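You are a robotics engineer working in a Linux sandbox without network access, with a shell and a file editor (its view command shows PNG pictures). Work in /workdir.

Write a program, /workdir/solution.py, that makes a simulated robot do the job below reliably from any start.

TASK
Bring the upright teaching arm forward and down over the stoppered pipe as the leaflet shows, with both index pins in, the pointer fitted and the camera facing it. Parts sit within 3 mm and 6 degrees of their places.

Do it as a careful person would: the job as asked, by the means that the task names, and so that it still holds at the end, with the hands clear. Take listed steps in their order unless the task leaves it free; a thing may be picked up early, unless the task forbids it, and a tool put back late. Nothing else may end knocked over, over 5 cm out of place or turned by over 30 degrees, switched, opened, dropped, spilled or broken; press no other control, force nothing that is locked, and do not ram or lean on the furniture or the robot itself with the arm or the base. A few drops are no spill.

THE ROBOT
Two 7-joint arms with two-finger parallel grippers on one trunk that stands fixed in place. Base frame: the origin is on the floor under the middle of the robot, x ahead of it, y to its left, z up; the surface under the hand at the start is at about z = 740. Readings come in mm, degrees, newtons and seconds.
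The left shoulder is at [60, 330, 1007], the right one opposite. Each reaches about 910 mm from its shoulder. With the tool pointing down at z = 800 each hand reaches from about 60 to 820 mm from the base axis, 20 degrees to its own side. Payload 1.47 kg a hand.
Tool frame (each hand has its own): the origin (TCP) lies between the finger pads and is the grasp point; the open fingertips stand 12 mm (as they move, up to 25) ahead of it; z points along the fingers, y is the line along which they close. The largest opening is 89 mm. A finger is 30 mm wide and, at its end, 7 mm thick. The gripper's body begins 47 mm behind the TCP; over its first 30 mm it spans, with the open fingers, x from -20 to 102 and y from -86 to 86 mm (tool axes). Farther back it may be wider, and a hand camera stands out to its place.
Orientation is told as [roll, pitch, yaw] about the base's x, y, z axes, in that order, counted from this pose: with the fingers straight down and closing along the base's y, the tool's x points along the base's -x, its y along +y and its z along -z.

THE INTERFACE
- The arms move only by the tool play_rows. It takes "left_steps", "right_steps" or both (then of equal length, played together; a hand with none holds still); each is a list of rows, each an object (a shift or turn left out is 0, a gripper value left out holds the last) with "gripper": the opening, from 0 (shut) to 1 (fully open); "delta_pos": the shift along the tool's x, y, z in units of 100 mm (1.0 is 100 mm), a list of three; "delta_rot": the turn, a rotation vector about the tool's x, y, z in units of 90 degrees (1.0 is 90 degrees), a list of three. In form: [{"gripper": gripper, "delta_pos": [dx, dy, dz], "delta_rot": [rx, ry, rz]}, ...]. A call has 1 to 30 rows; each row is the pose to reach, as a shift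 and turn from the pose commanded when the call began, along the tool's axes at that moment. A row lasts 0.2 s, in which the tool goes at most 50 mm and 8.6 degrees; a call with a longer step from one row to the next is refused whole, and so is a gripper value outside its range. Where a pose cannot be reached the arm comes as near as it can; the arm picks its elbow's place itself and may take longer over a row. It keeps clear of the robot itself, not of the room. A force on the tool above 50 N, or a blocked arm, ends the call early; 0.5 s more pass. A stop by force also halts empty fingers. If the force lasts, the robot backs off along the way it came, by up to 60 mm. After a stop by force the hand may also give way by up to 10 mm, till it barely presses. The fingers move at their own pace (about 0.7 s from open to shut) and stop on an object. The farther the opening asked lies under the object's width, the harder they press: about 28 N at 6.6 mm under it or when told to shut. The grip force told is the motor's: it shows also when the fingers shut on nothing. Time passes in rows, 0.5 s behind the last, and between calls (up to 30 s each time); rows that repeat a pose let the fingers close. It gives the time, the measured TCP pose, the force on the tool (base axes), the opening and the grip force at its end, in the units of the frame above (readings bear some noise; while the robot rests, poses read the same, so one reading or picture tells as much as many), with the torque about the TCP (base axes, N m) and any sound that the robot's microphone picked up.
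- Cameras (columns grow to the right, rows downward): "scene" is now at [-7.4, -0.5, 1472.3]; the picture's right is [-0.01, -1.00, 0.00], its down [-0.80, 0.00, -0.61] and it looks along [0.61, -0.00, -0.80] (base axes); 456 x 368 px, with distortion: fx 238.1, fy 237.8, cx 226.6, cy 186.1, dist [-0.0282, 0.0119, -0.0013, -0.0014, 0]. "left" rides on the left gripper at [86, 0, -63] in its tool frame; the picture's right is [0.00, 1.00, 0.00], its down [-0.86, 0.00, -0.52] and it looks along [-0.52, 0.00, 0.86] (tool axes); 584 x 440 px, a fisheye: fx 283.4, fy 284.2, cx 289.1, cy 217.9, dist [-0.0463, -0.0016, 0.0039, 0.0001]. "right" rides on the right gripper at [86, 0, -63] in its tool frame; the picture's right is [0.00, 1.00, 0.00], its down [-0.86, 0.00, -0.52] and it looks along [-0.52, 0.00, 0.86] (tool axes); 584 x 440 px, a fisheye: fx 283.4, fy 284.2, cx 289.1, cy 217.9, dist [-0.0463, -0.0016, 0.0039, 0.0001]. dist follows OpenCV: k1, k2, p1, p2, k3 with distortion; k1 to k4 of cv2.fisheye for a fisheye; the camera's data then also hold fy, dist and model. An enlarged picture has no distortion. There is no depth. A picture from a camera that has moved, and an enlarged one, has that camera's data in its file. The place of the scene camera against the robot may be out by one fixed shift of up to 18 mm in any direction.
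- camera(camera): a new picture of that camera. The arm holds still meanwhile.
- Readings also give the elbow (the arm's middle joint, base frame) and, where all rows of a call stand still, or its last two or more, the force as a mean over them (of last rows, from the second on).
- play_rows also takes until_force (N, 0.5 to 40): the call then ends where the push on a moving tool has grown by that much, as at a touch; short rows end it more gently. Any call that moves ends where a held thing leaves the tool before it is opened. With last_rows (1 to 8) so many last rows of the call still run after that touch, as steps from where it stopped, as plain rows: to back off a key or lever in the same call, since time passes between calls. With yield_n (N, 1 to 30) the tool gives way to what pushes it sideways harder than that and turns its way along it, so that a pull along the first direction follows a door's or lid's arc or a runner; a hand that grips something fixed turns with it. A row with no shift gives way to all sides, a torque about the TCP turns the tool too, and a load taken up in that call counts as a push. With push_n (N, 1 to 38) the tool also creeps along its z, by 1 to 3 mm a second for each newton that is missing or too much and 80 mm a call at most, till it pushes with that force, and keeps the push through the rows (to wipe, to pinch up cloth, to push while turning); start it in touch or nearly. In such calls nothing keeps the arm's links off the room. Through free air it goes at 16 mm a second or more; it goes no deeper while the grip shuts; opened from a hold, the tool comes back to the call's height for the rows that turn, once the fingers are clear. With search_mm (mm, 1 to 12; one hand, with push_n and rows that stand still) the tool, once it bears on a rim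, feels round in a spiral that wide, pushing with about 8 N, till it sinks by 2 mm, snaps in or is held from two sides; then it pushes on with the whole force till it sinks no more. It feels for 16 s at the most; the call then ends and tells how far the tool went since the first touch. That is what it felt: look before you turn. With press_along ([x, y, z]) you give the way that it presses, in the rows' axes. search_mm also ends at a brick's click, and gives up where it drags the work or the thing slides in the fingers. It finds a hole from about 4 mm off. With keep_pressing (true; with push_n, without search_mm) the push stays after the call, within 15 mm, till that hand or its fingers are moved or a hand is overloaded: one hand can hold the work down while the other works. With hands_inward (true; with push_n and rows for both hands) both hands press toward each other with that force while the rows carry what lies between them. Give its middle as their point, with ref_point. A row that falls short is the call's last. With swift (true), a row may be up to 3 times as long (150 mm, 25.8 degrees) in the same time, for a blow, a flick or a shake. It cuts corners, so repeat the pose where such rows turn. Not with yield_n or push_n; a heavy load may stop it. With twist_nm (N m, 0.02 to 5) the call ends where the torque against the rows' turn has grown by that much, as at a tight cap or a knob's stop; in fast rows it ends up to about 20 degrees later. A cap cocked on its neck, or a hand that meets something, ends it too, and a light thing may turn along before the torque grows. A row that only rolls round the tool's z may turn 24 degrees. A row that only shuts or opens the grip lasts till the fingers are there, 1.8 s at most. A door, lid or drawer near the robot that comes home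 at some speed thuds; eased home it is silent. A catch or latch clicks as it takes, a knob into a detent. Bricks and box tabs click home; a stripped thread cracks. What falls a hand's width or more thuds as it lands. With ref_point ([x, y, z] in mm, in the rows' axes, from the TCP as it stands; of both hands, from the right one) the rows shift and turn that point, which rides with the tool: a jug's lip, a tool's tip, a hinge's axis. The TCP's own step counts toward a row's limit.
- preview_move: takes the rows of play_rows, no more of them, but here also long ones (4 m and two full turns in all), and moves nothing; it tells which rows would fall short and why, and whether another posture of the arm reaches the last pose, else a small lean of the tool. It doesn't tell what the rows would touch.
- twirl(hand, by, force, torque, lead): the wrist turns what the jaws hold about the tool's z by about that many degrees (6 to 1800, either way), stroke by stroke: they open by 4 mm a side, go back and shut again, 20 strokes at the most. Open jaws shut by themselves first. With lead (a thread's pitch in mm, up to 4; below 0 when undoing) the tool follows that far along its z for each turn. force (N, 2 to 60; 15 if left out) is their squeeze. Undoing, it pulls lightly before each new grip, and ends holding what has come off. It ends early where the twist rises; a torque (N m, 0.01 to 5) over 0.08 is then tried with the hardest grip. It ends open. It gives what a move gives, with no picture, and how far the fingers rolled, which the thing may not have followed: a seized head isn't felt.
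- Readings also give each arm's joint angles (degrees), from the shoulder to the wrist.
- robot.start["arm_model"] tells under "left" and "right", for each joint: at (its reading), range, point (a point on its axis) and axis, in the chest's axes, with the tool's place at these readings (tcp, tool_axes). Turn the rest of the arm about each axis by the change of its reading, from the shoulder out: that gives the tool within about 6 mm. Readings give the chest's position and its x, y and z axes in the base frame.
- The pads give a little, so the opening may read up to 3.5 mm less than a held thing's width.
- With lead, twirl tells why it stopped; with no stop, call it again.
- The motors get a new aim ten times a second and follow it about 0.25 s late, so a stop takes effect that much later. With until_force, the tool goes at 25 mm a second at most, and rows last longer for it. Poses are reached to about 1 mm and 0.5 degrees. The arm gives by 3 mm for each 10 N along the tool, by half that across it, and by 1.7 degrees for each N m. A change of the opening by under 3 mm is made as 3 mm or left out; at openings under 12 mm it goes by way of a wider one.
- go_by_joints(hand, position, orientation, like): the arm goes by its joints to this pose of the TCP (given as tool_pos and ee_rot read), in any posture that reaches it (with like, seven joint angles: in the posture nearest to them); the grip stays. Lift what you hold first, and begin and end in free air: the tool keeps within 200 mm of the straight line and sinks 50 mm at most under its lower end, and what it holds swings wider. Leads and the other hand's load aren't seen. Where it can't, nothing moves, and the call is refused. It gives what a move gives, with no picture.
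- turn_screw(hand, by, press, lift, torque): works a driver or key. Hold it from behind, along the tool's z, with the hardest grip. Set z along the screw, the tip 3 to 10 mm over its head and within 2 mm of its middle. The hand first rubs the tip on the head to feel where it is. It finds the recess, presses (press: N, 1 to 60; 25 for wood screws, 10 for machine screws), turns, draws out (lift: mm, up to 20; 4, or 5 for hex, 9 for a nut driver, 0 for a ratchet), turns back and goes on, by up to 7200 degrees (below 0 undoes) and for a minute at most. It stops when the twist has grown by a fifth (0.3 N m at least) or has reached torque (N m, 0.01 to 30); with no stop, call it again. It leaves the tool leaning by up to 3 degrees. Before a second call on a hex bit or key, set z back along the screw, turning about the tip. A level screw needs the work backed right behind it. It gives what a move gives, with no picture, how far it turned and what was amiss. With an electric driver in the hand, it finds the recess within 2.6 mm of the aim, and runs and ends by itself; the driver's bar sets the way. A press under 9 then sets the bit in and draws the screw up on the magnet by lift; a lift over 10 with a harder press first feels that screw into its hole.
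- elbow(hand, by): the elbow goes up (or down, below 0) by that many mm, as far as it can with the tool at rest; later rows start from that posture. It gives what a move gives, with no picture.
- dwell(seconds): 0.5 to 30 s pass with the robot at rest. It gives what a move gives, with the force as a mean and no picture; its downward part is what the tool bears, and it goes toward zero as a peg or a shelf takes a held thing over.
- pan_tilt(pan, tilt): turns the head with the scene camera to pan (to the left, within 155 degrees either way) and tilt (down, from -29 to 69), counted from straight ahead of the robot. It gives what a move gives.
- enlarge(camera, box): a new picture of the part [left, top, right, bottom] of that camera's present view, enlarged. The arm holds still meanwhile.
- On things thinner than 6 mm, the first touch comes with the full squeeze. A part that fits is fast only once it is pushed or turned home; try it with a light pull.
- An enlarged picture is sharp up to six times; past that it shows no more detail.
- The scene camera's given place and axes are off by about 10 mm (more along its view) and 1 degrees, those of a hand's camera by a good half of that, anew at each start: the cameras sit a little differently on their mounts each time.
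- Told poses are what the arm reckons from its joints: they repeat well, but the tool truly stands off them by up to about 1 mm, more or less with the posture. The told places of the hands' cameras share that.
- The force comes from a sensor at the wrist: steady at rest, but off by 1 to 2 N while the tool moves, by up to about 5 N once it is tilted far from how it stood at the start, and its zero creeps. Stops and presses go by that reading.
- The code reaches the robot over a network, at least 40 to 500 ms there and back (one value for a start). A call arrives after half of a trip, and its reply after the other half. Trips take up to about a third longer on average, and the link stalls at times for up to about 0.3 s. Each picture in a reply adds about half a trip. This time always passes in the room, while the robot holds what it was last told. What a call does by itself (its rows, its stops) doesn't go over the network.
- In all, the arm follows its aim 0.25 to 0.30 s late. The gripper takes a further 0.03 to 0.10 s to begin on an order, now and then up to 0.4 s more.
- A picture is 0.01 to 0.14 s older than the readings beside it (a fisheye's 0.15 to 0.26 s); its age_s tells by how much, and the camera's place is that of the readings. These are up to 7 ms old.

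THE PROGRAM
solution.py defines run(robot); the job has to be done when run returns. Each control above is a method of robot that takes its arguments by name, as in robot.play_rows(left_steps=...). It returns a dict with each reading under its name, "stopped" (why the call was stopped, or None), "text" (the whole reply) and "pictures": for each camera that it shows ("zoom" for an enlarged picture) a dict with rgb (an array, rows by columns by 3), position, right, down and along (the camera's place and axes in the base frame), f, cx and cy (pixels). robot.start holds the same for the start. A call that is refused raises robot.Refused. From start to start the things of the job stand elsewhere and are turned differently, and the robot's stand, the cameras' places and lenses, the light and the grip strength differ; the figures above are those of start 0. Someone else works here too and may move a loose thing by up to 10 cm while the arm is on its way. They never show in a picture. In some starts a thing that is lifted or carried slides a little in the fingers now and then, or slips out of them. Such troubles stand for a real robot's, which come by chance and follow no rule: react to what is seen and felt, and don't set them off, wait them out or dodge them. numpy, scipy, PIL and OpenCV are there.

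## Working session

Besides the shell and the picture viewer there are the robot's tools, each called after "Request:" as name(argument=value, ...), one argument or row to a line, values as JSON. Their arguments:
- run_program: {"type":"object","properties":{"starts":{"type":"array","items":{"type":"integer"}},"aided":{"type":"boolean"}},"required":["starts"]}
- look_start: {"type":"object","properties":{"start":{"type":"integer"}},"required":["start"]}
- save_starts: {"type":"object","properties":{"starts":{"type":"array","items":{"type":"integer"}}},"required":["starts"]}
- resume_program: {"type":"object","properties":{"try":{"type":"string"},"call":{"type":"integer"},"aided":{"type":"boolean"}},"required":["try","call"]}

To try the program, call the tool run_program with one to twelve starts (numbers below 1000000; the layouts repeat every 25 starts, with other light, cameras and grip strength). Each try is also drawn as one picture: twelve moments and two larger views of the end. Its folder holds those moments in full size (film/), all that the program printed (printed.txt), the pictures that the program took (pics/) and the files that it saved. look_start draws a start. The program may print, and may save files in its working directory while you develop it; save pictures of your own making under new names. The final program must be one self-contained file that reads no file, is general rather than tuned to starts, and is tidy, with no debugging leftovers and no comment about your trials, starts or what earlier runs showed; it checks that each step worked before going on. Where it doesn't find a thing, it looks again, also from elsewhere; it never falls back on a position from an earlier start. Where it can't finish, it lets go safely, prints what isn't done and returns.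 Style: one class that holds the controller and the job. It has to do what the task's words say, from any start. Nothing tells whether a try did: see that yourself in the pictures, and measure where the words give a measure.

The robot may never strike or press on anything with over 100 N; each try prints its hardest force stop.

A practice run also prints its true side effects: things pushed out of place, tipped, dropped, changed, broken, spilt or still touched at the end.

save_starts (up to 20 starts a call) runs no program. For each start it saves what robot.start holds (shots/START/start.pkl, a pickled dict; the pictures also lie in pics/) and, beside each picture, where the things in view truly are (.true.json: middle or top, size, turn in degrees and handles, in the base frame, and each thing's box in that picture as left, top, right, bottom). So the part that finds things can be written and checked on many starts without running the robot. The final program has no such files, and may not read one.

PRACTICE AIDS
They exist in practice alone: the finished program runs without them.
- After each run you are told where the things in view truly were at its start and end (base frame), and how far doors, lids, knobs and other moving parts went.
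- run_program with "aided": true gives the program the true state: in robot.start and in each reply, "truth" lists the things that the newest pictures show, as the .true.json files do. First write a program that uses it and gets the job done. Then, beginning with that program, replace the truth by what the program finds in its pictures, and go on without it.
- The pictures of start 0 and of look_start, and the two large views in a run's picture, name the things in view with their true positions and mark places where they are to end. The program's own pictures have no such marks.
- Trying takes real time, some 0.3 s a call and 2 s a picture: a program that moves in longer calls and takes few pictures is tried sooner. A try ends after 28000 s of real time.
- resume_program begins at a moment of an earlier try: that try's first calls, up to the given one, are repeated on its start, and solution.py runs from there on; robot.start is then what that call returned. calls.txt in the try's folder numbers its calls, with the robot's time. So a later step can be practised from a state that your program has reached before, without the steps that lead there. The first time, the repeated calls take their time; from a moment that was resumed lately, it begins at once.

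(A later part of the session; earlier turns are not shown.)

```bash
cd /workdir; cat src/e_seeing.py
```

```text
    # -------------------------------------------------------------------------------- seeing

    def develop(self, camera, shot):
        """A picture with its camera's corrected pose and the fingers that block its view."""
        told = pose(shot['position'], np.transpose([shot['right'], shot['down'], shot['along']]))
        fingers = [] if camera == 'scene' else solids(
            moved(self.tool(camera), hand_shapes(self.state[camera + '_opening'])))
        return dict(shot, camera=camera, told=told, eye=told @ nudge(self.mount[camera]), fingers=fingers,
                    soft=cv2.GaussianBlur(shot['rgb'].astype(np.float32), (0, 0), 0.6))

    def snap(self):
        return self.develop(self.hand, self.call('camera', camera=self.hand)['pictures'][self.hand])

    def zoom(self, *spots):
        """Enlarged pictures of those spots, each a point and a size, that are in the hand's view."""
        hand, pictures = self.hand, []
        lens, eye = self.lens[hand], self.tool(hand) @ self.eye[hand] @ nudge(self.mount[hand])
        for point, size in spots:
            centre = project(lens, point, eye)
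            if in_view(lens, centre)[0]:
                half = np.clip(size / 2 * lens['f'] / norm(point - eye[:3, 3]), 45, 130)
                frame = np.clip([centre[0] - half, centre[0] + half], 0, lens['rgb'].shape[1::-1])
                reply = self.call('enlarge', camera=hand, box=frame.astype(int).ravel().tolist())
                pictures.append(self.develop(hand, reply['pictures']['zoom']))
        return pictures

    def look_from(self, target, heading, slant, distance):
        """Points the hand's camera at a spot of the kit's frame. Tells whether it could."""
        hand = self.hand
        axes = turn(Z, heading) @ turn(Y, 31 - slant) @ DOWN
        eye = pose(axes=axes) @ self.eye[hand]
        goal = self.kit @ pose(target - eye[:3, 2] * distance - eye[:3, 3], axes)
        points, bodies = self.hull(WIDEST), self.obstacles(hand)
        plan = clearance(apply(goal, points), bodies) > 20 and self.route(
            hand, self.joints(hand), self.aim[hand], [goal], points, bodies)
        if plan:
            self.travel(goal, WIDEST, plan[0])
        return bool(plan)

    def spot_kit(self, picture):
        """The kit's pose as one picture shows it, from its blue socket and red turntable; or None."""
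        masks, best = colour_masks(picture), (0.3, None)
        sockets, turntables = (
            [on_level(picture, centre, TABLE + height)[0, :2] for centre, area, _ in blobs(masks[colour])]
            for colour, height in (('blue', 23), ('red', 38)))
        for socket, rim in product(sockets, turntables):
            line = socket - rim - 28 * unit(rim - picture['eye'][:2, 3])
            yaw = np.degrees(np.arctan2(line[1], line[0]) - np.arctan2(SOCKET[1], SOCKET[0]))
            if abs(norm(line) - norm(SOCKET)) < 25 and abs(yaw) < 45:
                guess = pose((*socket, TABLE), turn(Z, yaw)) @ pose((-SOCKET[0], -SOCKET[1], 0))
                x, hits, marks = fit_outlines([picture], lambda x: kit_shapes(guess @ nudge(x), self.angles),
                                              (10, 10, 10, 0.7, 0.7, 4), (12, 8, 5, 3, 2))
                best = max(best, (hits.sum() / (marks.sum() + 50), guess @ nudge(x)), key=lambda b: b[0])
        return best[1]

    def find_kit(self):
        """Finds the kit roughly, and then the leaflet behind it, with the head's camera."""
        for pan, tilt in ((0, 50), (15, 45), (-15, 45), (40, 50), (-40, 50), (0, 62)):
            self.call('pan_tilt', pan=pan, tilt=tilt)
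            reply = self.call('enlarge', camera='scene', box=[130, 90, 330, 270])
            picture = self.develop('scene', reply['pictures']['zoom'])
            seen = self.spot_kit(picture)
            if seen is not None:
                self.kit = pose((*seen[:2, 3], TABLE), turn(Z, np.degrees(np.arctan2(seen[1, 0], seen[0, 0]))))
                return self.find_leaflet(picture, seen)
        raise RuntimeError('the teaching arm was not found')

    def find_leaflet(self, picture, kit):
        """Places the leaflet where its lower edge best parts the mat from what is not mat."""
        sheet = box((0,), np.linspace(-204, 204, 13), (0,))
        marks = np.vstack([sheet + (4, 0, 9), sheet + (14, 0, 26), sheet - (8, 0, 0),
                           box((5, 15, 25), (-232, -220, 220, 232), (0,))])
        signs = np.where(marks[:, 2] > 0, -1, 1)
        mat, best = colour_masks(picture)['mat'] * 2.0 - 1, (0, None)
        for yaw, x, y in product(range(-15, 16, 3), range(80, 260, 5), range(-330, 60, 12)):
            place = pose((x, y, 0), turn(Z, yaw))
            pixels = project(picture, apply(kit @ place, marks))
            seen = in_view(picture, pixels)
            columns, rows = pixels[seen].round().astype(int).T
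            best = max(best, (signs[seen] @ mat[rows, columns], place), key=lambda b: b[0])
        self.leaflet_place = best[1] if best[0] > 20 else pose((125, -160, 0))
        self.leaflet = moved(self.kit @ self.leaflet_place, LEAFLET)

    def calibrate(self):
        """Fits the kit's pose and both hand cameras' mounts to pictures from several sides."""
        views = {'right': [((0, -150, 40), 10, 45, 400), ((0, -60, 110), 15, 85, 320),
                           ((0, -170, 20), -90, 25, 290), ((0, -170, 20), -180, 15, 270),
                           ((0, -150, 40), -280, 45, 330)],
                 'left': [((0, -70, 60), -10, 45, 400), ((0, -60, 110), -10, 80, 330),
                          ((0, -20, 50), -65, 40, 370), ((0, -170, 12), 70, 30, 280),
                          ((0, -170, 12), 170, 15, 260)]}
        guess, pictures, x = None, [], np.zeros(18)
        spread = (20, 20, 1, 0, 0, 5) + (4, 4, 4, 0.5, 0.5, 0.5) * 2

        def eye_of(x, picture):
            return picture['told'] @ nudge(x[6:12] if picture['camera'] == 'left' else x[12:])

        def build(x):
            return kit_shapes(guess @ nudge(x), self.angles)

        for hand in views:
            self.use(hand)
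            for view in views[hand]:
                if not self.look_from(*view):
                    continue
                picture = self.snap()
                seen = self.spot_kit(picture) if guess is None else guess
                if seen is not None:
                    guess = pose((*seen[:2, 3], TABLE), turn(Z, np.degrees(np.arctan2(seen[1, 0], seen[0, 0]))))
                    pictures.append(picture)
                    x, _, _ = fit_outlines(pictures, build, spread, (12, 8, 4), eye_of, x)
                    self.kit, self.mount['left'], self.mount['right'] = guess @ nudge(x), x[6:12], x[12:]
        if {picture['camera'] for picture in pictures} != set(HANDS):
            raise RuntimeError('the hands did not get a look at the teaching arm')
        x, hits, marks = fit_outlines(pictures, build, spread, (4, 2.5, 1.5, 1), eye_of, x)
        if hits.sum() < 0.4 * marks.sum():
            raise RuntimeError('the pictures do not agree on where the teaching arm is')
        self.kit, self.mount['left'], self.mount['right'] = guess @ nudge(x), x[6:12], x[12:]
        self.leaflet = moved(self.kit @ self.leaflet_place, LEAFLET)
        for picture in pictures:
            picture['eye'] = eye_of(x, picture)
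            self.survey(picture)

    def open_view(self, picture, height):
        """Which pixels show this height over the bench with nothing known in the way."""
        rows, columns = picture['rgb'].shape[:2]
        grid = np.dstack(np.meshgrid(np.arange(2, columns, 4), np.arange(2, rows, 4)))
        pixels = grid.reshape(-1, 2)
        points = on_level(picture, pixels, self.kit[2, 3] + height)
        free = in_view(picture, pixels) & within(apply(inv(self.kit), points), BENCH)
        for body in solids(self.scenery()) + picture['fingers']:
            free[free] = ~hidden(picture['eye'][:3, 3], points[free], body, 2, 0)
        free = free.reshape(grid.shape[:2]).astype(np.uint8)
        return cv2.resize(free, (columns, rows), interpolation=cv2.INTER_NEAREST) > 0

    def guesses(self, picture, kind, centre):
        """The poses in which a part might rest with its body at this pixel."""
        for pitch, roll in PARTS[kind]['rests']:
            rest = resting(kind, pitch, roll)
            floor, height = self.kit[2, 3], middle_of(kind, rest)[2]
            if within(apply(inv(self.kit), on_level(picture, centre, floor + PLATE + height)[0]), ON_PLATE):
                if (kind, pitch) == ('pointer', 0):
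                    continue
                floor += PLATE
            x, y, _ = on_level(picture, centre, floor + height)[0]
            for yaw in range(0, 360, 360 if pitch % 180 == 0 and kind != 'camera' else 15):
                yield pose((x, y, floor), turn(Z, yaw)) @ rest

    def detect(self, picture):
        """(score, kind, place) of the loose parts that a picture shows."""
        masks, found = colour_masks(picture), []
        low, high = self.open_view(picture, 15), self.open_view(picture, 85)
        origin = picture['eye'][:3, 3]
        width = max(3, round(4.5 * picture['f'] / (origin[2] - self.kit[2, 3])))
        brush = cv2.getStructuringElement(cv2.MORPH_ELLIPSE, (width | 1, width | 1))
        for mask, kinds, valid in ((masks['dark'] | masks['cyan'], ('pipe', 'camera'), low),
                                   (masks['lime'], ('stopper',), low), (masks['yellow'], ('pin',), low),
                                   (masks['red'], ('pointer',), high)):
            mask = cv2.morphologyEx((mask & valid).astype(np.uint8), cv2.MORPH_CLOSE, brush)
            for centre, area, patch in blobs(cv2.morphologyEx(mask, cv2.MORPH_OPEN, brush)):
                size = norm(on_level(picture, centre, self.kit[2, 3] + 15) - origin) / picture['f']
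                if 150 < area * size ** 2 < 3500:
                    found.append(max(((likeness(picture, PARTS[kind]['shapes'], place, patch, valid), kind, place)
                                      for kind in kinds for place in self.guesses(picture, kind, centre)),
                                     key=lambda guess: guess[0]))
        return [guess for guess in found if guess[0] > 0.45]

    def survey(self, picture):
        """Brings the list of loose parts, and the pointer's holder, up to date with a picture."""
        for score, kind, place in self.detect(picture):
            middle = middle_of(kind, place)
            score -= norm(middle - picture['eye'][:3, 3]) / 4000
            same = [old for old in self.loose if norm(middle_of(*old[1:]) - middle) < 20]
            if all(score > old[0] for old in same):
                self.forget(middle)
                self.loose.append((score, kind, place))
                if kind == 'pointer' and place[2, 2] > 0.9:
                    self.find_holder(picture, place)

    def forget(self, middle):
        self.loose = [old for old in self.loose if norm(middle_of(*old[1:]) - middle) >= 20]

    def find_holder(self, picture, pointer):
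        """Turns the holder about the pointer that stands in it till its top shows least of the mat."""
        top, mat = box((-18, 0, 18), range(-15, 86, 10), (28,)), colour_masks(picture)['mat']

        def bare(place):
            pixels = project(picture, apply(place, top))
            seen = in_view(picture, pixels)
            columns, rows = pixels[seen].round().astype(int).T
            return mat[rows, columns].sum() + 0.5 * (~seen).sum()

        places = [pose((*pointer[:2, 3], self.kit[2, 3]), turn(Z, yaw)) for yaw in range(0, 360, 4)]
        self.holder = moved(min(places, key=bare), HOLDER)

    def refine(self, pictures, things=(), kit_spread=(0,) * 9, reaches=(5, 3, 1.5, 0.8), but=()):
        """Fits the kit and some things, each (kind, place, frame, spread in that frame), to pictures.

        Gives the kit's pose, its angles, the things' places and, for each of them and last for the
        kit, the share of its outline that lies on edges.
        """
        def unpack(x):
            return self.kit @ nudge(x), self.angles + x[6:9], [
                frame @ nudge(x[9 + 6 * k:]) @ inv(frame) @ place
                for k, (_, place, frame, _) in enumerate(things)]

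        def build(x):
            kit, angles, places = unpack(x)
            shapes = [shape for thing, place in zip(things, places)
                      for shape in moved(place, PARTS[thing[0]]['shapes'])]
            shapes += [(corners, colour if any(kit_spread) else None) for corners, colour in kit_shapes(kit, angles)]
            return shapes + self.fitted_shapes(kit, angles, but)

        x, hits, marks = fit_outlines(pictures, build, np.concatenate([kit_spread, *(t[3] for t in things)]), reaches)
        cuts = np.cumsum([len(PARTS[thing[0]]['shapes']) for thing in things], dtype=int)
        return *unpack(x), [h.sum() / (m.sum() + 5) for h, m in zip(np.split(hits, cuts), np.split(marks, cuts))]
```

```bash
cd /workdir; cat src/f_job.py
```

```text
    # ------------------------------------------------------------------------ picking things up

    def find(self, kind):
        """The place of a loose part, looking round the bench for it if none is known."""
        spots = [(x, y) for y in (-170, 60, -400, 290) for x in (-200, 60)]
        looks = [(hand, (x, y, 0), heading, 20, 400) for headings in ((0, 0), (-70, 70)) for x, y in spots
                 for hand, heading in zip(HANDS, headings) if (y > -100) == (hand == 'left')]
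        looks.sort(key=lambda look: look[0] != self.hand)
        for look in [None] + looks:
            if any(old[1] == kind for old in self.loose):
                break
            self.use(look[0] if look else self.hand)
            if look is None or self.look_from(*look[1:]):
                self.survey(self.snap())
        found = [old for old in self.loose if old[1] == kind]
        if not found:
            raise RuntimeError(f'the {kind} was not found')
        return max(found, key=lambda old: old[0])[2]

    def grasps(self, kind, place, start, bodies):
        """(across, tilt, back, opening) of the grasps that have room, the handiest first."""
        upright, options = abs(place[2, 2]) > 0.9, []
        if kind == 'camera':
            lines = [min(place[:3, :2].T, key=lambda line: abs(line[2]) - 0.3 * (line @ place[:3, 0]))]
        elif upright:
            lines = [turn(Z, yaw) @ Y for yaw in range(0, 180, 15)]
        else:
            lines = [np.cross(Z, place[:3, 2])]
        tilts = (0, 15, -15) if upright or kind == 'pin' else (20, -20, 40, -40, 0)
        for line, sign, tilt, back in product(lines, (1, -1), tilts, (0,) if upright or kind == 'pin' else (0, 7)):
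            across = sign * unit(line * (1, 1, 0))
            grasp = grasp_of(kind, place, across, tilt, back)
            for opening in PARTS[kind]['width'] + np.array([22, 11]):
                room = self.leeway([grasp, grasp @ pose((0, 0, -30)), grasp @ pose((0, 0, -65))], opening, bodies)
                if room > 4:
                    cost = (4 * max(12 - room, 0) - opening + back + apart(start, grasp)[1] / 10
                            + (abs(tilt) * 2 if upright else 0))
                    options.append((cost, (across, tilt, back, opening)))
                    if room >= 12:
                        break
        return [grasp for _, grasp in sorted(options, key=lambda option: option[0])]

    def plan_pick(self, name, place):
        """A hand, a grasp and a path to it; if it can be, one from which the part goes into its seat."""
        kind = SEATS[name][0]
        first = PARTS[kind]['hand']
        for direct, hand in product((True, False), (first, HANDS[first == 'left'])):
            start, joints, bodies = self.aim[hand], self.joints(hand), self.obstacles(hand, place)
            around, tries = self.obstacles(hand), 10
            for grasp in self.grasps(kind, place, start, bodies):
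                tool = grasp_of(kind, place, *grasp[:3])
                held, lifted = inv(tool) @ place, pose(Z * 55) @ tool
                placings = self.placings(kind, held, lifted, bodies, name if direct else None)
                if not placings or not tries:
                    continue
                tries -= 1
                plan = self.route(hand, joints, start, [tool @ pose((0, 0, -65)), tool, lifted],
                                  self.hull(max(grasp[3], self.state[hand + '_opening'])), around)
                if plan and self.plan_placing(hand, plan[1], lifted, kind, held, placings, bodies):
                    return hand, grasp, plan[0]
        raise RuntimeError(f'the {kind} lies out of reach')

    def examine(self, kind, place):
        """Takes a close look at a loose part and gives its exact place, or None if it is gone."""
        middle = middle_of(kind, place)
        self.forget(middle)
        pictures = self.zoom((middle, 130))
        found = [guess for picture in pictures for guess in self.detect(picture)
                 if guess[1] == kind and norm(middle_of(kind, guess[2]) - middle) < 30]
        if not found:
            self.survey(self.snap())
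            return None
        score, _, place = max(found, key=lambda guess: guess[0])
        spin = 0 if abs(place[2, 2]) > 0.99 and kind != 'camera' else 12
        lean = 1.5 if kind == 'pointer' else 0.5
        thing = kind, place, pose(middle_of(kind, place)), (5, 5, 0.2, lean, lean, spin)
        _, _, (place,), _ = self.refine(pictures, [thing], reaches=(7, 4, 2, 1))
        self.loose.append((score, kind, place))
        return place

    def fetch(self, name):
        """Finds a part, looks at it again from just above, and picks it up."""
        kind = SEATS[name][0]
        for _ in range(6):
            place = self.find(kind)
            hand, (across, tilt, back, opening), path = self.plan_pick(name, place)
            self.use(hand)
            self.travel(path[-1], opening, path)
            seen = self.examine(kind, place)
            if seen is None or norm(seen[:3, 3] - place[:3, 3]) > 15 or angle_between(seen[:3, 2], place[:3, 2]) > 20:
                continue
            if kind == 'camera' and apart(seen, place)[1] > 20:
                continue
            if kind == 'camera' or abs(seen[2, 2]) < 0.9:
                across = unit((seen[:3, :3] @ place[:3, :3].T @ across) * (1, 1, 0))
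            grasp = grasp_of(kind, seen, across, tilt, back)
            hover = grasp @ pose((0, 0, -65))
            if self.leeway([grasp], opening, self.obstacles(hand, seen)) < 2:
                continue
            self.slide(grasp @ pose((0, 0, -45)))
            stopped = self.slide(grasp, 4, until_force=6)
            self.forget(middle_of(kind, seen))
            if stopped or not self.close_on(PARTS[kind]['width']):
                print(f'Missed the {kind}; looking again.')
                self.set_fingers(opening)
                self.slide(hover)
                self.survey(self.snap())
                continue
            self.kind, self.held = kind, inv(self.tool(hand)) @ seen
            self.shift(Z * 55, 8)
            return
        raise RuntimeError(f'the {kind} could not be picked up')

    # ------------------------------------------------------------------------ putting things in

    def free_spots(self, near, bodies):
        """Spots on the bench in front of the kit with room all round, the handiest first."""
        spots = apply(self.kit, box((-160, -200, -240), range(-380, 200, 40), (0,)))
        rooms = [clearance(spot + Z * 10, [b for b in bodies if b[2][2] > self.kit[2, 3]], 110) for spot in spots]
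        return spots[np.argsort(norm((spots - near)[:, :2], axis=1) / 8 - rooms)]

    def placings(self, kind, held, start, bodies, name=None):
        """Poses for a held part that leave the hand room, in its seat or else standing on the bench.

        Each comes with how far short of it the hand has to let go, and with its depth.
        """
        if name:
            seat, depth = seat_of(name, self.kit, self.angles), SEATS[name][1]
            targets = [seat @ pose(axes=turn(Z, spin)) for spin in range(0, 360, 360 if kind == 'camera' else 15)]
        else:
            rests = [resting(kind, *rest) for rest in PARTS[kind]['rests'][kind == 'pointer':]]
            rest = next((r for r in rests if (r @ inv(held))[2, 2] < -0.3), rests[0])
            spot, depth = self.free_spots(start[:3, 3], bodies)[0], 0
            targets = [pose(spot, turn(Z, yaw)) @ rest for yaw in range(0, 360, 15)]
        options = []
        for target in targets:
            tool, out = target @ inv(held), target[:3, 2] if name else Z
            if tool[2, 2] > -0.25:
                continue
            for short in (0, 6, 9, 12, 15) if name and kind == 'pin' else (0,):
                room = self.leeway([pose(out * d) @ tool for d in (short, short + 25)], PARTS[kind]['width'] + 8, bodies)
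                if room > 3:
                    cost = 4 * max(14 - room, 0) + apart(start, tool)[1] / 10 + angle_between(tool[:3, 2], -Z)
                    options.append((cost, (target, out, short, depth)))
                    break
        return [placing for _, placing in sorted(options, key=lambda option: option[0])]

    def plan_placing(self, hand, joints, start, kind, held, placings, bodies):
        """The first placing that the arm can reach, and the path to just before it; or None."""
        points = self.hull(PARTS[kind]['width'], kind, held)
        for placing in placings[:10]:
            target, out, _, depth = placing
            tool = target @ inv(held)
            plan = self.route(hand, joints, start, [pose(out * (depth + 22)) @ tool, tool], points, bodies)
            if plan:
                return placing, plan[0]
        return None

    def carry(self, name=None):
        """Takes the held part to just before its seat, or over a free spot. Gives the placing or None."""
        hand, bodies = self.hand, self.obstacles(self.hand)
        placings = self.placings(self.kind, self.held, self.aim[hand], bodies, name)
        plan = self.plan_placing(hand, self.joints(hand), self.aim[hand], self.kind, self.held, placings, bodies)
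        if plan:
            self.travel(plan[1][-1], None, plan[1])
        return plan and plan[0]

    def sight(self, name=None):
        """Measures how the part sits in the fingers and, in the same picture, where its seat is."""
        kind, tool = self.kind, self.tool(self.hand)
        place = tool @ self.held
        frame = pose(middle_of(kind, place), tool[:3, :3])
        spots = [(frame[:3, 3] + place[:3, 3]) / 2]
        things, kit_spread = [], (0,) * 9
        if name:
            seat = seat_of(name, self.kit, self.angles)
            spots.append(apply(seat, (0, 0, SEATS[name][1])))
            kit_spread = (0.8, 0.8, 0.5, 0, 0, 0, 0.5, 0.7, 1.5)
        if name == 'stopper':
            pipe = seat_of('pipe', self.kit, self.angles)
            things = [('pipe', pipe, pipe, (1.5, 1.5, 0.3, 0, 0, 0))]
        pictures = self.zoom((np.mean(spots, axis=0), 80 + norm(spots[0] - spots[-1])))
        roll = 15 if kind == 'pin' else 1
        for spread in ((3, 1, 3, roll, 6, 1.5), (0.7, 0.7, 0.5, roll, 1.5, 1)):
            kit, angles, places, shares = self.refine(
                pictures, [(kind, place, frame, spread)] + things, kit_spread, but=[t[0] for t in things])
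            if (norm(middle_of(kind, places[0]) - frame[:3, 3]) > 2.5
                    or angle_between(places[0][:3, 2], place[:3, 2]) > 4):
                break
        self.held = inv(tool) @ places[0]
        if name:
            return places[1] @ pose((0, 0, 28)) if things else seat_of(name, kit, angles)

    def let_go(self, out):
        self.held = None
        self.set_fingers(self.opening() + 9)
        self.shift(out * 20, 8)
        self.shift(out * 30)

    def put_down(self):
        """Stands the held part on a free spot of the bench."""
        placing = self.carry()
        if not placing:
            raise RuntimeError(f'there is nowhere to put the {self.kind}')
        self.sight()
        kind, target = self.kind, placing[0]
        tool = target @ inv(self.held)
        self.slide(pose(Z * 6) @ tool, 6)
        self.slide(pose(Z * -4) @ tool, 0.8, until_force=2.5)
        self.held = None
        self.set_fingers(self.opening() + 5)
        self.set_fingers(self.opening() + 20)
        self.shift(tool[:3, 2] * -65, 10)
        self.loose.append((1, kind, target))

    def insert(self, name, placing):
        """Lines the held part up with its seat, feeds it in and lets go."""
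        hand, (target, _, short, depth) = self.hand, placing

        def tool_at(gap):
            return seat @ spin @ pose((0, 0, gap)) @ inv(self.held)

        def still_to_go():
            return apply(inv(seat), (self.tool(hand) @ self.held)[:3, 3])[2] - short

        spin = inv(seat_of(name, self.kit, self.angles)) @ target
        seat = self.sight(name)
        self.slide(tool_at(depth + 12), 8)
        seat = self.sight(name)
        self.slide(tool_at(depth + 9), 3)
        self.slide(tool_at(depth + 3), 2)
        end = tool_at(short + (1.2 if name == 'pointer' else 0.3))
        self.slide(end, 1.5 if depth < 40 else 2.5, until_force=4)
        if still_to_go() > 3.5 and name != 'pointer':
            along = (self.held[:3, :3] @ -Z).tolist()
            self.drive([self.aim[hand]] * 4, push_n=6, search_mm=3, press_along=along)
        if still_to_go() > 3.5:
            self.shift(seat[:3, 2] * (depth + 22 - short - still_to_go()), 5)
            raise RuntimeError(f'the {name} did not go in')
        self.let_go(seat[:3, 2])

    def inspect(self, name):
        """Looks at a part in its seat. Gives its pose against the seat, or None if it is not there."""
        kind = SEATS[name][0]
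        seat = seat_of(name, self.kit, self.angles)
        pictures = self.zoom((middle_of(kind, seat), 110))
        best = (0.45, None)
        for proud in (0, 7, 14) if kind == 'pin' else (0,):
            place = seat @ pose((0, 0, proud))
            spread = (0.5, 0.5, 4, 1, 1, 20) if kind == 'pin' else (1, 1, 2, 2, 2, 4 * (kind == 'camera'))
            kit, angles, (place,), shares = self.refine(
                pictures, [(kind, place, place, spread)], (0.8, 0.8, 0.5, 0, 0, 0, 0.5, 0.7, 1.5), but=[name])
            best = max(best, (shares[0], inv(seat_of(name, kit, angles)) @ place), key=lambda b: b[0])
        return best[1]

    def push_home(self, name):
        """Pushes a pin that stands proud the rest of the way with the side of the shut fingers."""
        rear = apply(seat_of(name, self.kit, self.angles), (0, 0, 56))
        end = pose(rear, self.kit[:3, :3] @ DOWN) @ pose((15, 0, -19))
        self.travel(end @ pose((35, 0, 0)), 0)
        self.slide(end @ pose((17, 0, 0)), 6)
        self.slide(end @ pose((-0.7, 0, 0)), 1.2, until_force=5)
        self.slide(end @ pose((35, 0, 0)), 8)
        self.set_fingers(45)

    def install(self, name):
        """One go at fitting a part, from wherever it is now."""
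        placing = None
        for _ in range(4):
            if self.held is None:
                self.fetch(name)
            placing = self.carry(name)
            if placing:
                break
            self.put_down()
        if not placing:
            raise RuntimeError(f'no grip on the {name} reaches its seat')
        self.insert(name, placing)
        self.fitted.append(name)
        off = self.inspect(name)
        for _ in range(3):
            if SEATS[name][0] == 'pin' and off is not None and off[2, 3] > 1.5:
                self.push_home(name)
                off = self.inspect(name)
        if off is None or norm(off[:3, 3]) > 3 or angle_between(off[:3, 2], Z) > 6:
            self.fitted.remove(name)
            raise RuntimeError(f'the {name} is not in its seat')

    # ------------------------------------------------------------------- setting the kit's joints

    def measure(self):
        """Reads the kit's joint angles from where the hand is."""
        spots = [(frame[:3, 3], 120) for frame in link_frames(self.kit, self.angles)]
        pictures = [self.snap()] + self.zoom(*spots)
        _, angles, _, shares = self.refine(pictures, kit_spread=(1, 1, 1, 0.1, 0.1, 0.1, 3, 3, 5),
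                                           reaches=(8, 5, 3, 1.5, 0.8))
        if shares[0] < 0.35:
            raise RuntimeError("the teaching arm's joints could not be read")
        self.angles = angles

    def swing(self, joint):
        """Takes a link by its sides and turns it to the leaflet's angle."""
        self.use('right')
        hand = self.hand
        wanted = np.where(np.arange(3) <= joint, ANGLES + self.lead * (np.arange(3) == joint), self.angles)
        stages = np.linspace(self.angles, wanted, int(abs(wanted - self.angles).max() / 2.5) + 2)
        depth, radii, width = ((-3, (75,), 40), (32, (64, 58), 32), (0, (17,), 24))[joint]
        opening, options = width + 16, []
        checks = [(a, self.obstacles(hand, angles=a)) for a in np.linspace(self.angles, wanted, 3)]
        for radius, roll, tilt in product(radii, (0, 180), (0, -10, 10, -20, 20)):
            grip = pose((depth, 0, radius), turn(X, roll) @ turn(Y, tilt - 90) @ DOWN) @ pose((0, 0, -17))
            room = min(self.leeway([link_frames(self.kit, a)[joint] @ grip @ pose((0, 0, d)) for d in (0, -50)],
                                   opening, bodies) for a, bodies in checks)
            if room > 3:
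                options.append((abs(tilt) + 4 * max(12 - room, 0) + roll / 20, grip))
        for _, grip in sorted(options, key=lambda option: option[0]):
            arc = [link_frames(self.kit, a)[joint] @ grip for a in stages]
            hover, away = arc[0] @ pose((0, 0, -60)), arc[-1] @ pose((0, 0, -95))
            plan = self.route(hand, self.joints(hand), self.aim[hand], [hover, *arc[::3], arc[-1], away],
                              self.hull(max(opening, self.opening())), checks[0][1])
            if plan:
                break
        else:
            raise RuntimeError(f'the {JOINTS[joint]} is out of reach')
        self.travel(hover, opening, plan[0])
        if self.slide(arc[0], 5, until_force=6) or not self.close_on(width):
            self.set_fingers(opening)
            self.slide(hover)
            self.measure()
            raise RuntimeError(f'the fingers missed the {JOINTS[joint]}')
        stopped = self.drive(arc[1:] + arc[-1:] * 2, until_force=15)
        self.angles = stages[np.argmin([apart(t, self.tool(hand))[1] for t in arc])] if stopped else wanted
        self.set_fingers(width + 6)
        self.set_fingers(opening)
        self.shift(self.aim[hand][:3, 2] * -95)
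        self.measure()
        if not stopped:
            self.lead[joint] = np.clip(self.lead[joint] + 0.7 * (ANGLES - self.angles)[joint], -1.5, 1.5)

    def true_up(self):
        """Corrects the joints till they stand as the leaflet says."""
        for _ in range(6):
            wrong = np.flatnonzero(abs(self.angles - ANGLES) > (0.6, 0.8, 1.2))
            if not len(wrong):
                return
            self.swing(wrong[0])
        if (abs(self.angles - ANGLES) > (1, 1.3, 2)).any():
            raise RuntimeError("the teaching arm's joints do not stay at their angles")

    # ------------------------------------------------------------------------------- the job

    def prepare(self):
        for hand in HANDS:
            self.hand = hand
            self.park()
        self.hand = None
        self.find_kit()
        self.calibrate()

    def persist(self, step, *arguments):
        """Does a step, trying again from what is then seen if it goes wrong."""
        for _ in range(5):
            try:
                return step(*arguments)
            except self.troubles as trouble:
                print(f'Trying again: {trouble}.')
        return step(*arguments)

    def work(self):
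        steps = [('finding the kit', self.prepare)]
        steps += [(name, self.install, name) for name in ('pipe', 'stopper')]
        steps += [(name, self.swing, joint) for joint, name in enumerate(JOINTS)]
        steps += [('joint angles', self.true_up)]
        steps += [(name, self.install, name) for name in ('shoulder pin', 'elbow pin', 'pointer', 'camera')]
        try:
            while steps:
                self.persist(*steps[0][1:])
                steps.pop(0)
            print('The teaching arm is set up.')
        except self.troubles as trouble:
            print(f'Giving up: {trouble}. Not done: {", ".join(step[0] for step in steps)}.')
        self.stand_back()

    def stand_back(self):
        """Puts down what is still held and takes the hand clear."""
        try:
            if self.held is not None:
                self.put_down()
            self.park()
        except self.troubles as trouble:
            print(f'The hand could not be taken clear: {trouble}.')


def run(robot):
    TeachingArmJob(robot).work()
```

```bash
cd /workdir; cat dev/harness.py dev/show.py
```

```text
# ======================= dev harness (not part of the final program) =======================
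import pickle, time, traceback, sys
np.set_printoptions(precision=1, suppress=True, linewidth=200)
LOG = open('log.txt', 'w')
def log(*a): print(*a, file=LOG, flush=True)
_print = print
def print(*a, **k):
    _print(*a, **k)
    if 'file' not in k: _print('>>>', *a, file=LOG, flush=True)
def six(t): return np.r_[t[:3, 3], Rotation.from_matrix(t[:3, :3]).as_rotvec(degrees=True)]
def rpy(t): return Rotation.from_matrix(t[:3, :3] @ DOWN).as_euler('xyz', degrees=True)
def slim(p): return {k: v for k, v in p.items() if k not in ('soft', 'masks')}
import warnings; warnings.filterwarnings('ignore', message='Gimbal')
class Dev(TeachingArmJob):
    n = 0; pics = []; fits = []; truth = {}; states = {}
    def call(self, control, **a):
        t0 = time.time(); r = super().call(control, **a); self.n += 1
        if r.get('truth'): self.truth = r['truth']
        h = self.hand
        if control in ('play_rows', 'go_by_joints') and h:
            rows = a.get(h + '_steps', [])
            extra = [l for l in r['text'].split('\n') if l and not l.startswith(('t:', 'left_', 'right_', 'chest', 'head', 'stop', 'truth')) and 'joints allow' not in l]
            log('  #%d t%.0f' % (self.n, r['t']), control[:2], h[0], len(rows), {k: v for k, v in a.items() if k in ('until_force', 'push_n')} or '',
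                self.tool(h)[:3, 3], rpy(self.tool(h)).round(), 'F', np.array(r[h + '_force']), 'op', r[h + '_opening'],
                'J', self.joints(h).round().astype(int).tolist(), (r['stopped'] or '')[:150], ' '.join(extra)[:200])
        return r
    def develop(self, camera, shot):
        p = super().develop(camera, shot); p['n'] = self.n; p['truth'] = self.truth
        if camera != 'scene': p['tool'] = self.tool(camera); p['opening'] = self.state[camera + '_opening']
        self.pics.append(p); return p
    def tr(self, word):
        return [(t['centre'], t.get('yaw'), t.get('tilt')) for t in self.truth if word in t['name']]
    def tang(self): return [t['now'] for w in JOINTS for t in self.truth if t['name'].endswith(w) and 'now' in t]
    def refine(self, pictures, things=(), kit_spread=(0,) * 9, reaches=(5, 3, 1.5, 0.8), but=()):
        out = super().refine(pictures, things, kit_spread, reaches, but)
        who = sys._getframe(1).f_code.co_name
        self.fits.append(dict(who=who, pics=[p['n'] for p in pictures], things=things, kit_spread=kit_spread, reaches=reaches, but=but, out=out, kit=self.kit, angles=self.angles, fitted=list(self.fitted)))
        log('  fit%d' % (len(self.fits) - 1), who, [p['n'] for p in pictures], *([t[0], six(inv(t[2]) @ p @ inv(t[1]) @ t[2])] for t, p in zip(things, out[2])),
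            *(('kit', six(inv(self.kit) @ out[0])[:3], out[1]) if any(kit_spread) else ()), 'share', np.array(out[3]) * 100,
            *(('TRUE', self.tang()) if who == 'measure' else ()))
        return out
    def calibrate(self):
        log('rough kit', six(self.kit), 'leaflet', six(self.leaflet_place))
        super().calibrate()
        with np.printoptions(precision=2): log('kit', six(self.kit), 'mounts', self.mount['left'], self.mount['right'])
        for s, k, p in self.loose: log('  loose %.2f' % s, k, middle_of(k, p), p[:3, 2])
    def examine(self, kind, place):
        r = super().examine(kind, place)
        log('  examine', kind, None if r is None else (apply(r, (0, 0, max(c[:, 2].max() for c, _ in PARTS[kind]['shapes']) / 2)), r[:3, 2], r[:3, 1]), 'TRUE', self.tr(kind if kind != 'pipe' else 'practice'))
        return r
    def inspect(self, name):
        r = super().inspect(name); log('  inspect', name, None if r is None else six(r), 'TRUE', self.tr(SEATS[name][0] if name != 'pipe' else 'practice'), self.tang()); return r
    def plan_pick(self, name, place):
        t0 = time.time(); r = super().plan_pick(name, place); log('  pick', name, r[0], r[1], '%.1fs' % (time.time() - t0)); return r
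    def persist(self, step, *a):
        log('STEP', step.__name__, *a, 'call', self.n)
        self.states[self.n] = pickle.loads(pickle.dumps({k: v for k, v in self.__dict__.items() if k not in ('robot', 'troubles', 'state', 'lens')}))
        return super().persist(step, *a)
def run(robot):
    job = Dev(robot); t0 = time.time()
    try:
        job.work()
    except Exception:
        log(traceback.format_exc()); _print(traceback.format_exc()[-900:])
    finally:
        _print('real %.0fs, robot %.0fs, %d calls' % (time.time() - t0, job.state['t'], job.n))
        pickle.dump(dict(pics={p['n']: slim(p) for p in job.pics}, fits=job.fits, states=job.states, mount=job.mount, kit=job.kit), open('dev.pkl', 'wb'))
# usage: show.py run fitindex... (fN) or picture numbers (pN); writes m.png
import sys,pickle,glob
exec(open('/workdir/dev/cur.py').read())
np.set_printoptions(precision=2,suppress=True,linewidth=200)
def load(run):
    d=pickle.load(open(glob.glob(f'/workdir/runs/{run}*/dev.pkl')[0],'rb'))
    for p in d['pics'].values():p['soft']=cv2.GaussianBlur(p['rgb'].astype(np.float32),(0,0),.6)
    return d
def tile(f,ims,cols):
    h=max(i.shape[0] for i in ims);w=max(i.shape[1] for i in ims);M=np.zeros((-(-len(ims)//cols)*h,min(cols,len(ims))*w,3),np.uint8)
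    for k,i in enumerate(ims):M[k//cols*h:k//cols*h+i.shape[0],k%cols*w:k%cols*w+i.shape[1]]=i
    cv2.imwrite(f,M[...,::-1])
def overlay(p,shapes,label='',sc=1):
    im=cv2.resize(p['rgb'],None,fx=sc,fy=sc,interpolation=cv2.INTER_AREA if sc<1 else cv2.INTER_CUBIC)
    if shapes:
        m=outline(p,p['eye'],shapes,[solid(c) for c,_ in shapes])
        if len(m['size']):
            e,f=find_edges(p,m,shapes,.8);ok=f&(norm(e-m['pixel'],axis=1)*m['size']<np.maximum(.5,.8*m['size']))
            for u,g in zip(m['pixel'],ok):cv2.circle(im,tuple(((u+.5)*sc-.5).round().astype(int).tolist()),1,(0,255,0) if g else(255,0,255),-1)
    im=np.ascontiguousarray(im if p['camera']=='scene' else im[::-1,::-1]);cv2.putText(im,label,(3,13),0,.5,(255,255,0));return im
def job_for(d,kit=None,angles=None,fitted=()):
    j=TeachingArmJob.__new__(TeachingArmJob);j.kit=d['kit'] if kit is None else kit;j.angles=np.zeros(3) if angles is None else angles;j.fitted=list(fitted);j.leaflet=[];j.holder=[];j.loose=[]
    for s in d['states'].values():j.leaflet=s['leaflet'] or j.leaflet
    return j
def fit_shapes(d,F,out=None):
    kit,angles,places,_=out or F['out'];j=job_for(d,fitted=F['fitted'])
    return [s for t,pl in zip(F['things'],places) for s in moved(pl,PARTS[t[0]]['shapes'])]+[(c,col if any(F['kit_spread']) else None) for c,col in kit_shapes(kit,angles)]+j.fitted_shapes(kit,angles,F['but'])
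if __name__=='__main__':
    ims=[];sc=.75;cols=4
    for a in sys.argv[1:]:
        if a[0]=='s':sc=float(a[1:])
        elif a[0]=='c':cols=int(a[1:])
        elif a[0]=='f':
            F=d['fits'][int(a[1:])]
            ims+=[overlay(d['pics'][n],fit_shapes(d,F),f'{run} {a} {F["who"]} p{n}',sc) for n in F['pics']]
        elif a[0]=='k':ims.append(overlay(d['pics'][int(a[1:])],kit_shapes(d['kit'],np.zeros(3))+[(c,'plain') for c,_ in job_for(d).leaflet],a,sc))
        elif a[0]=='p':ims.append(overlay(d['pics'][int(a[1:])],[],f'{run} {a}',sc))
        else:run=a;d=load(a)
    tile('/workdir/m.png',ims,cols)
```

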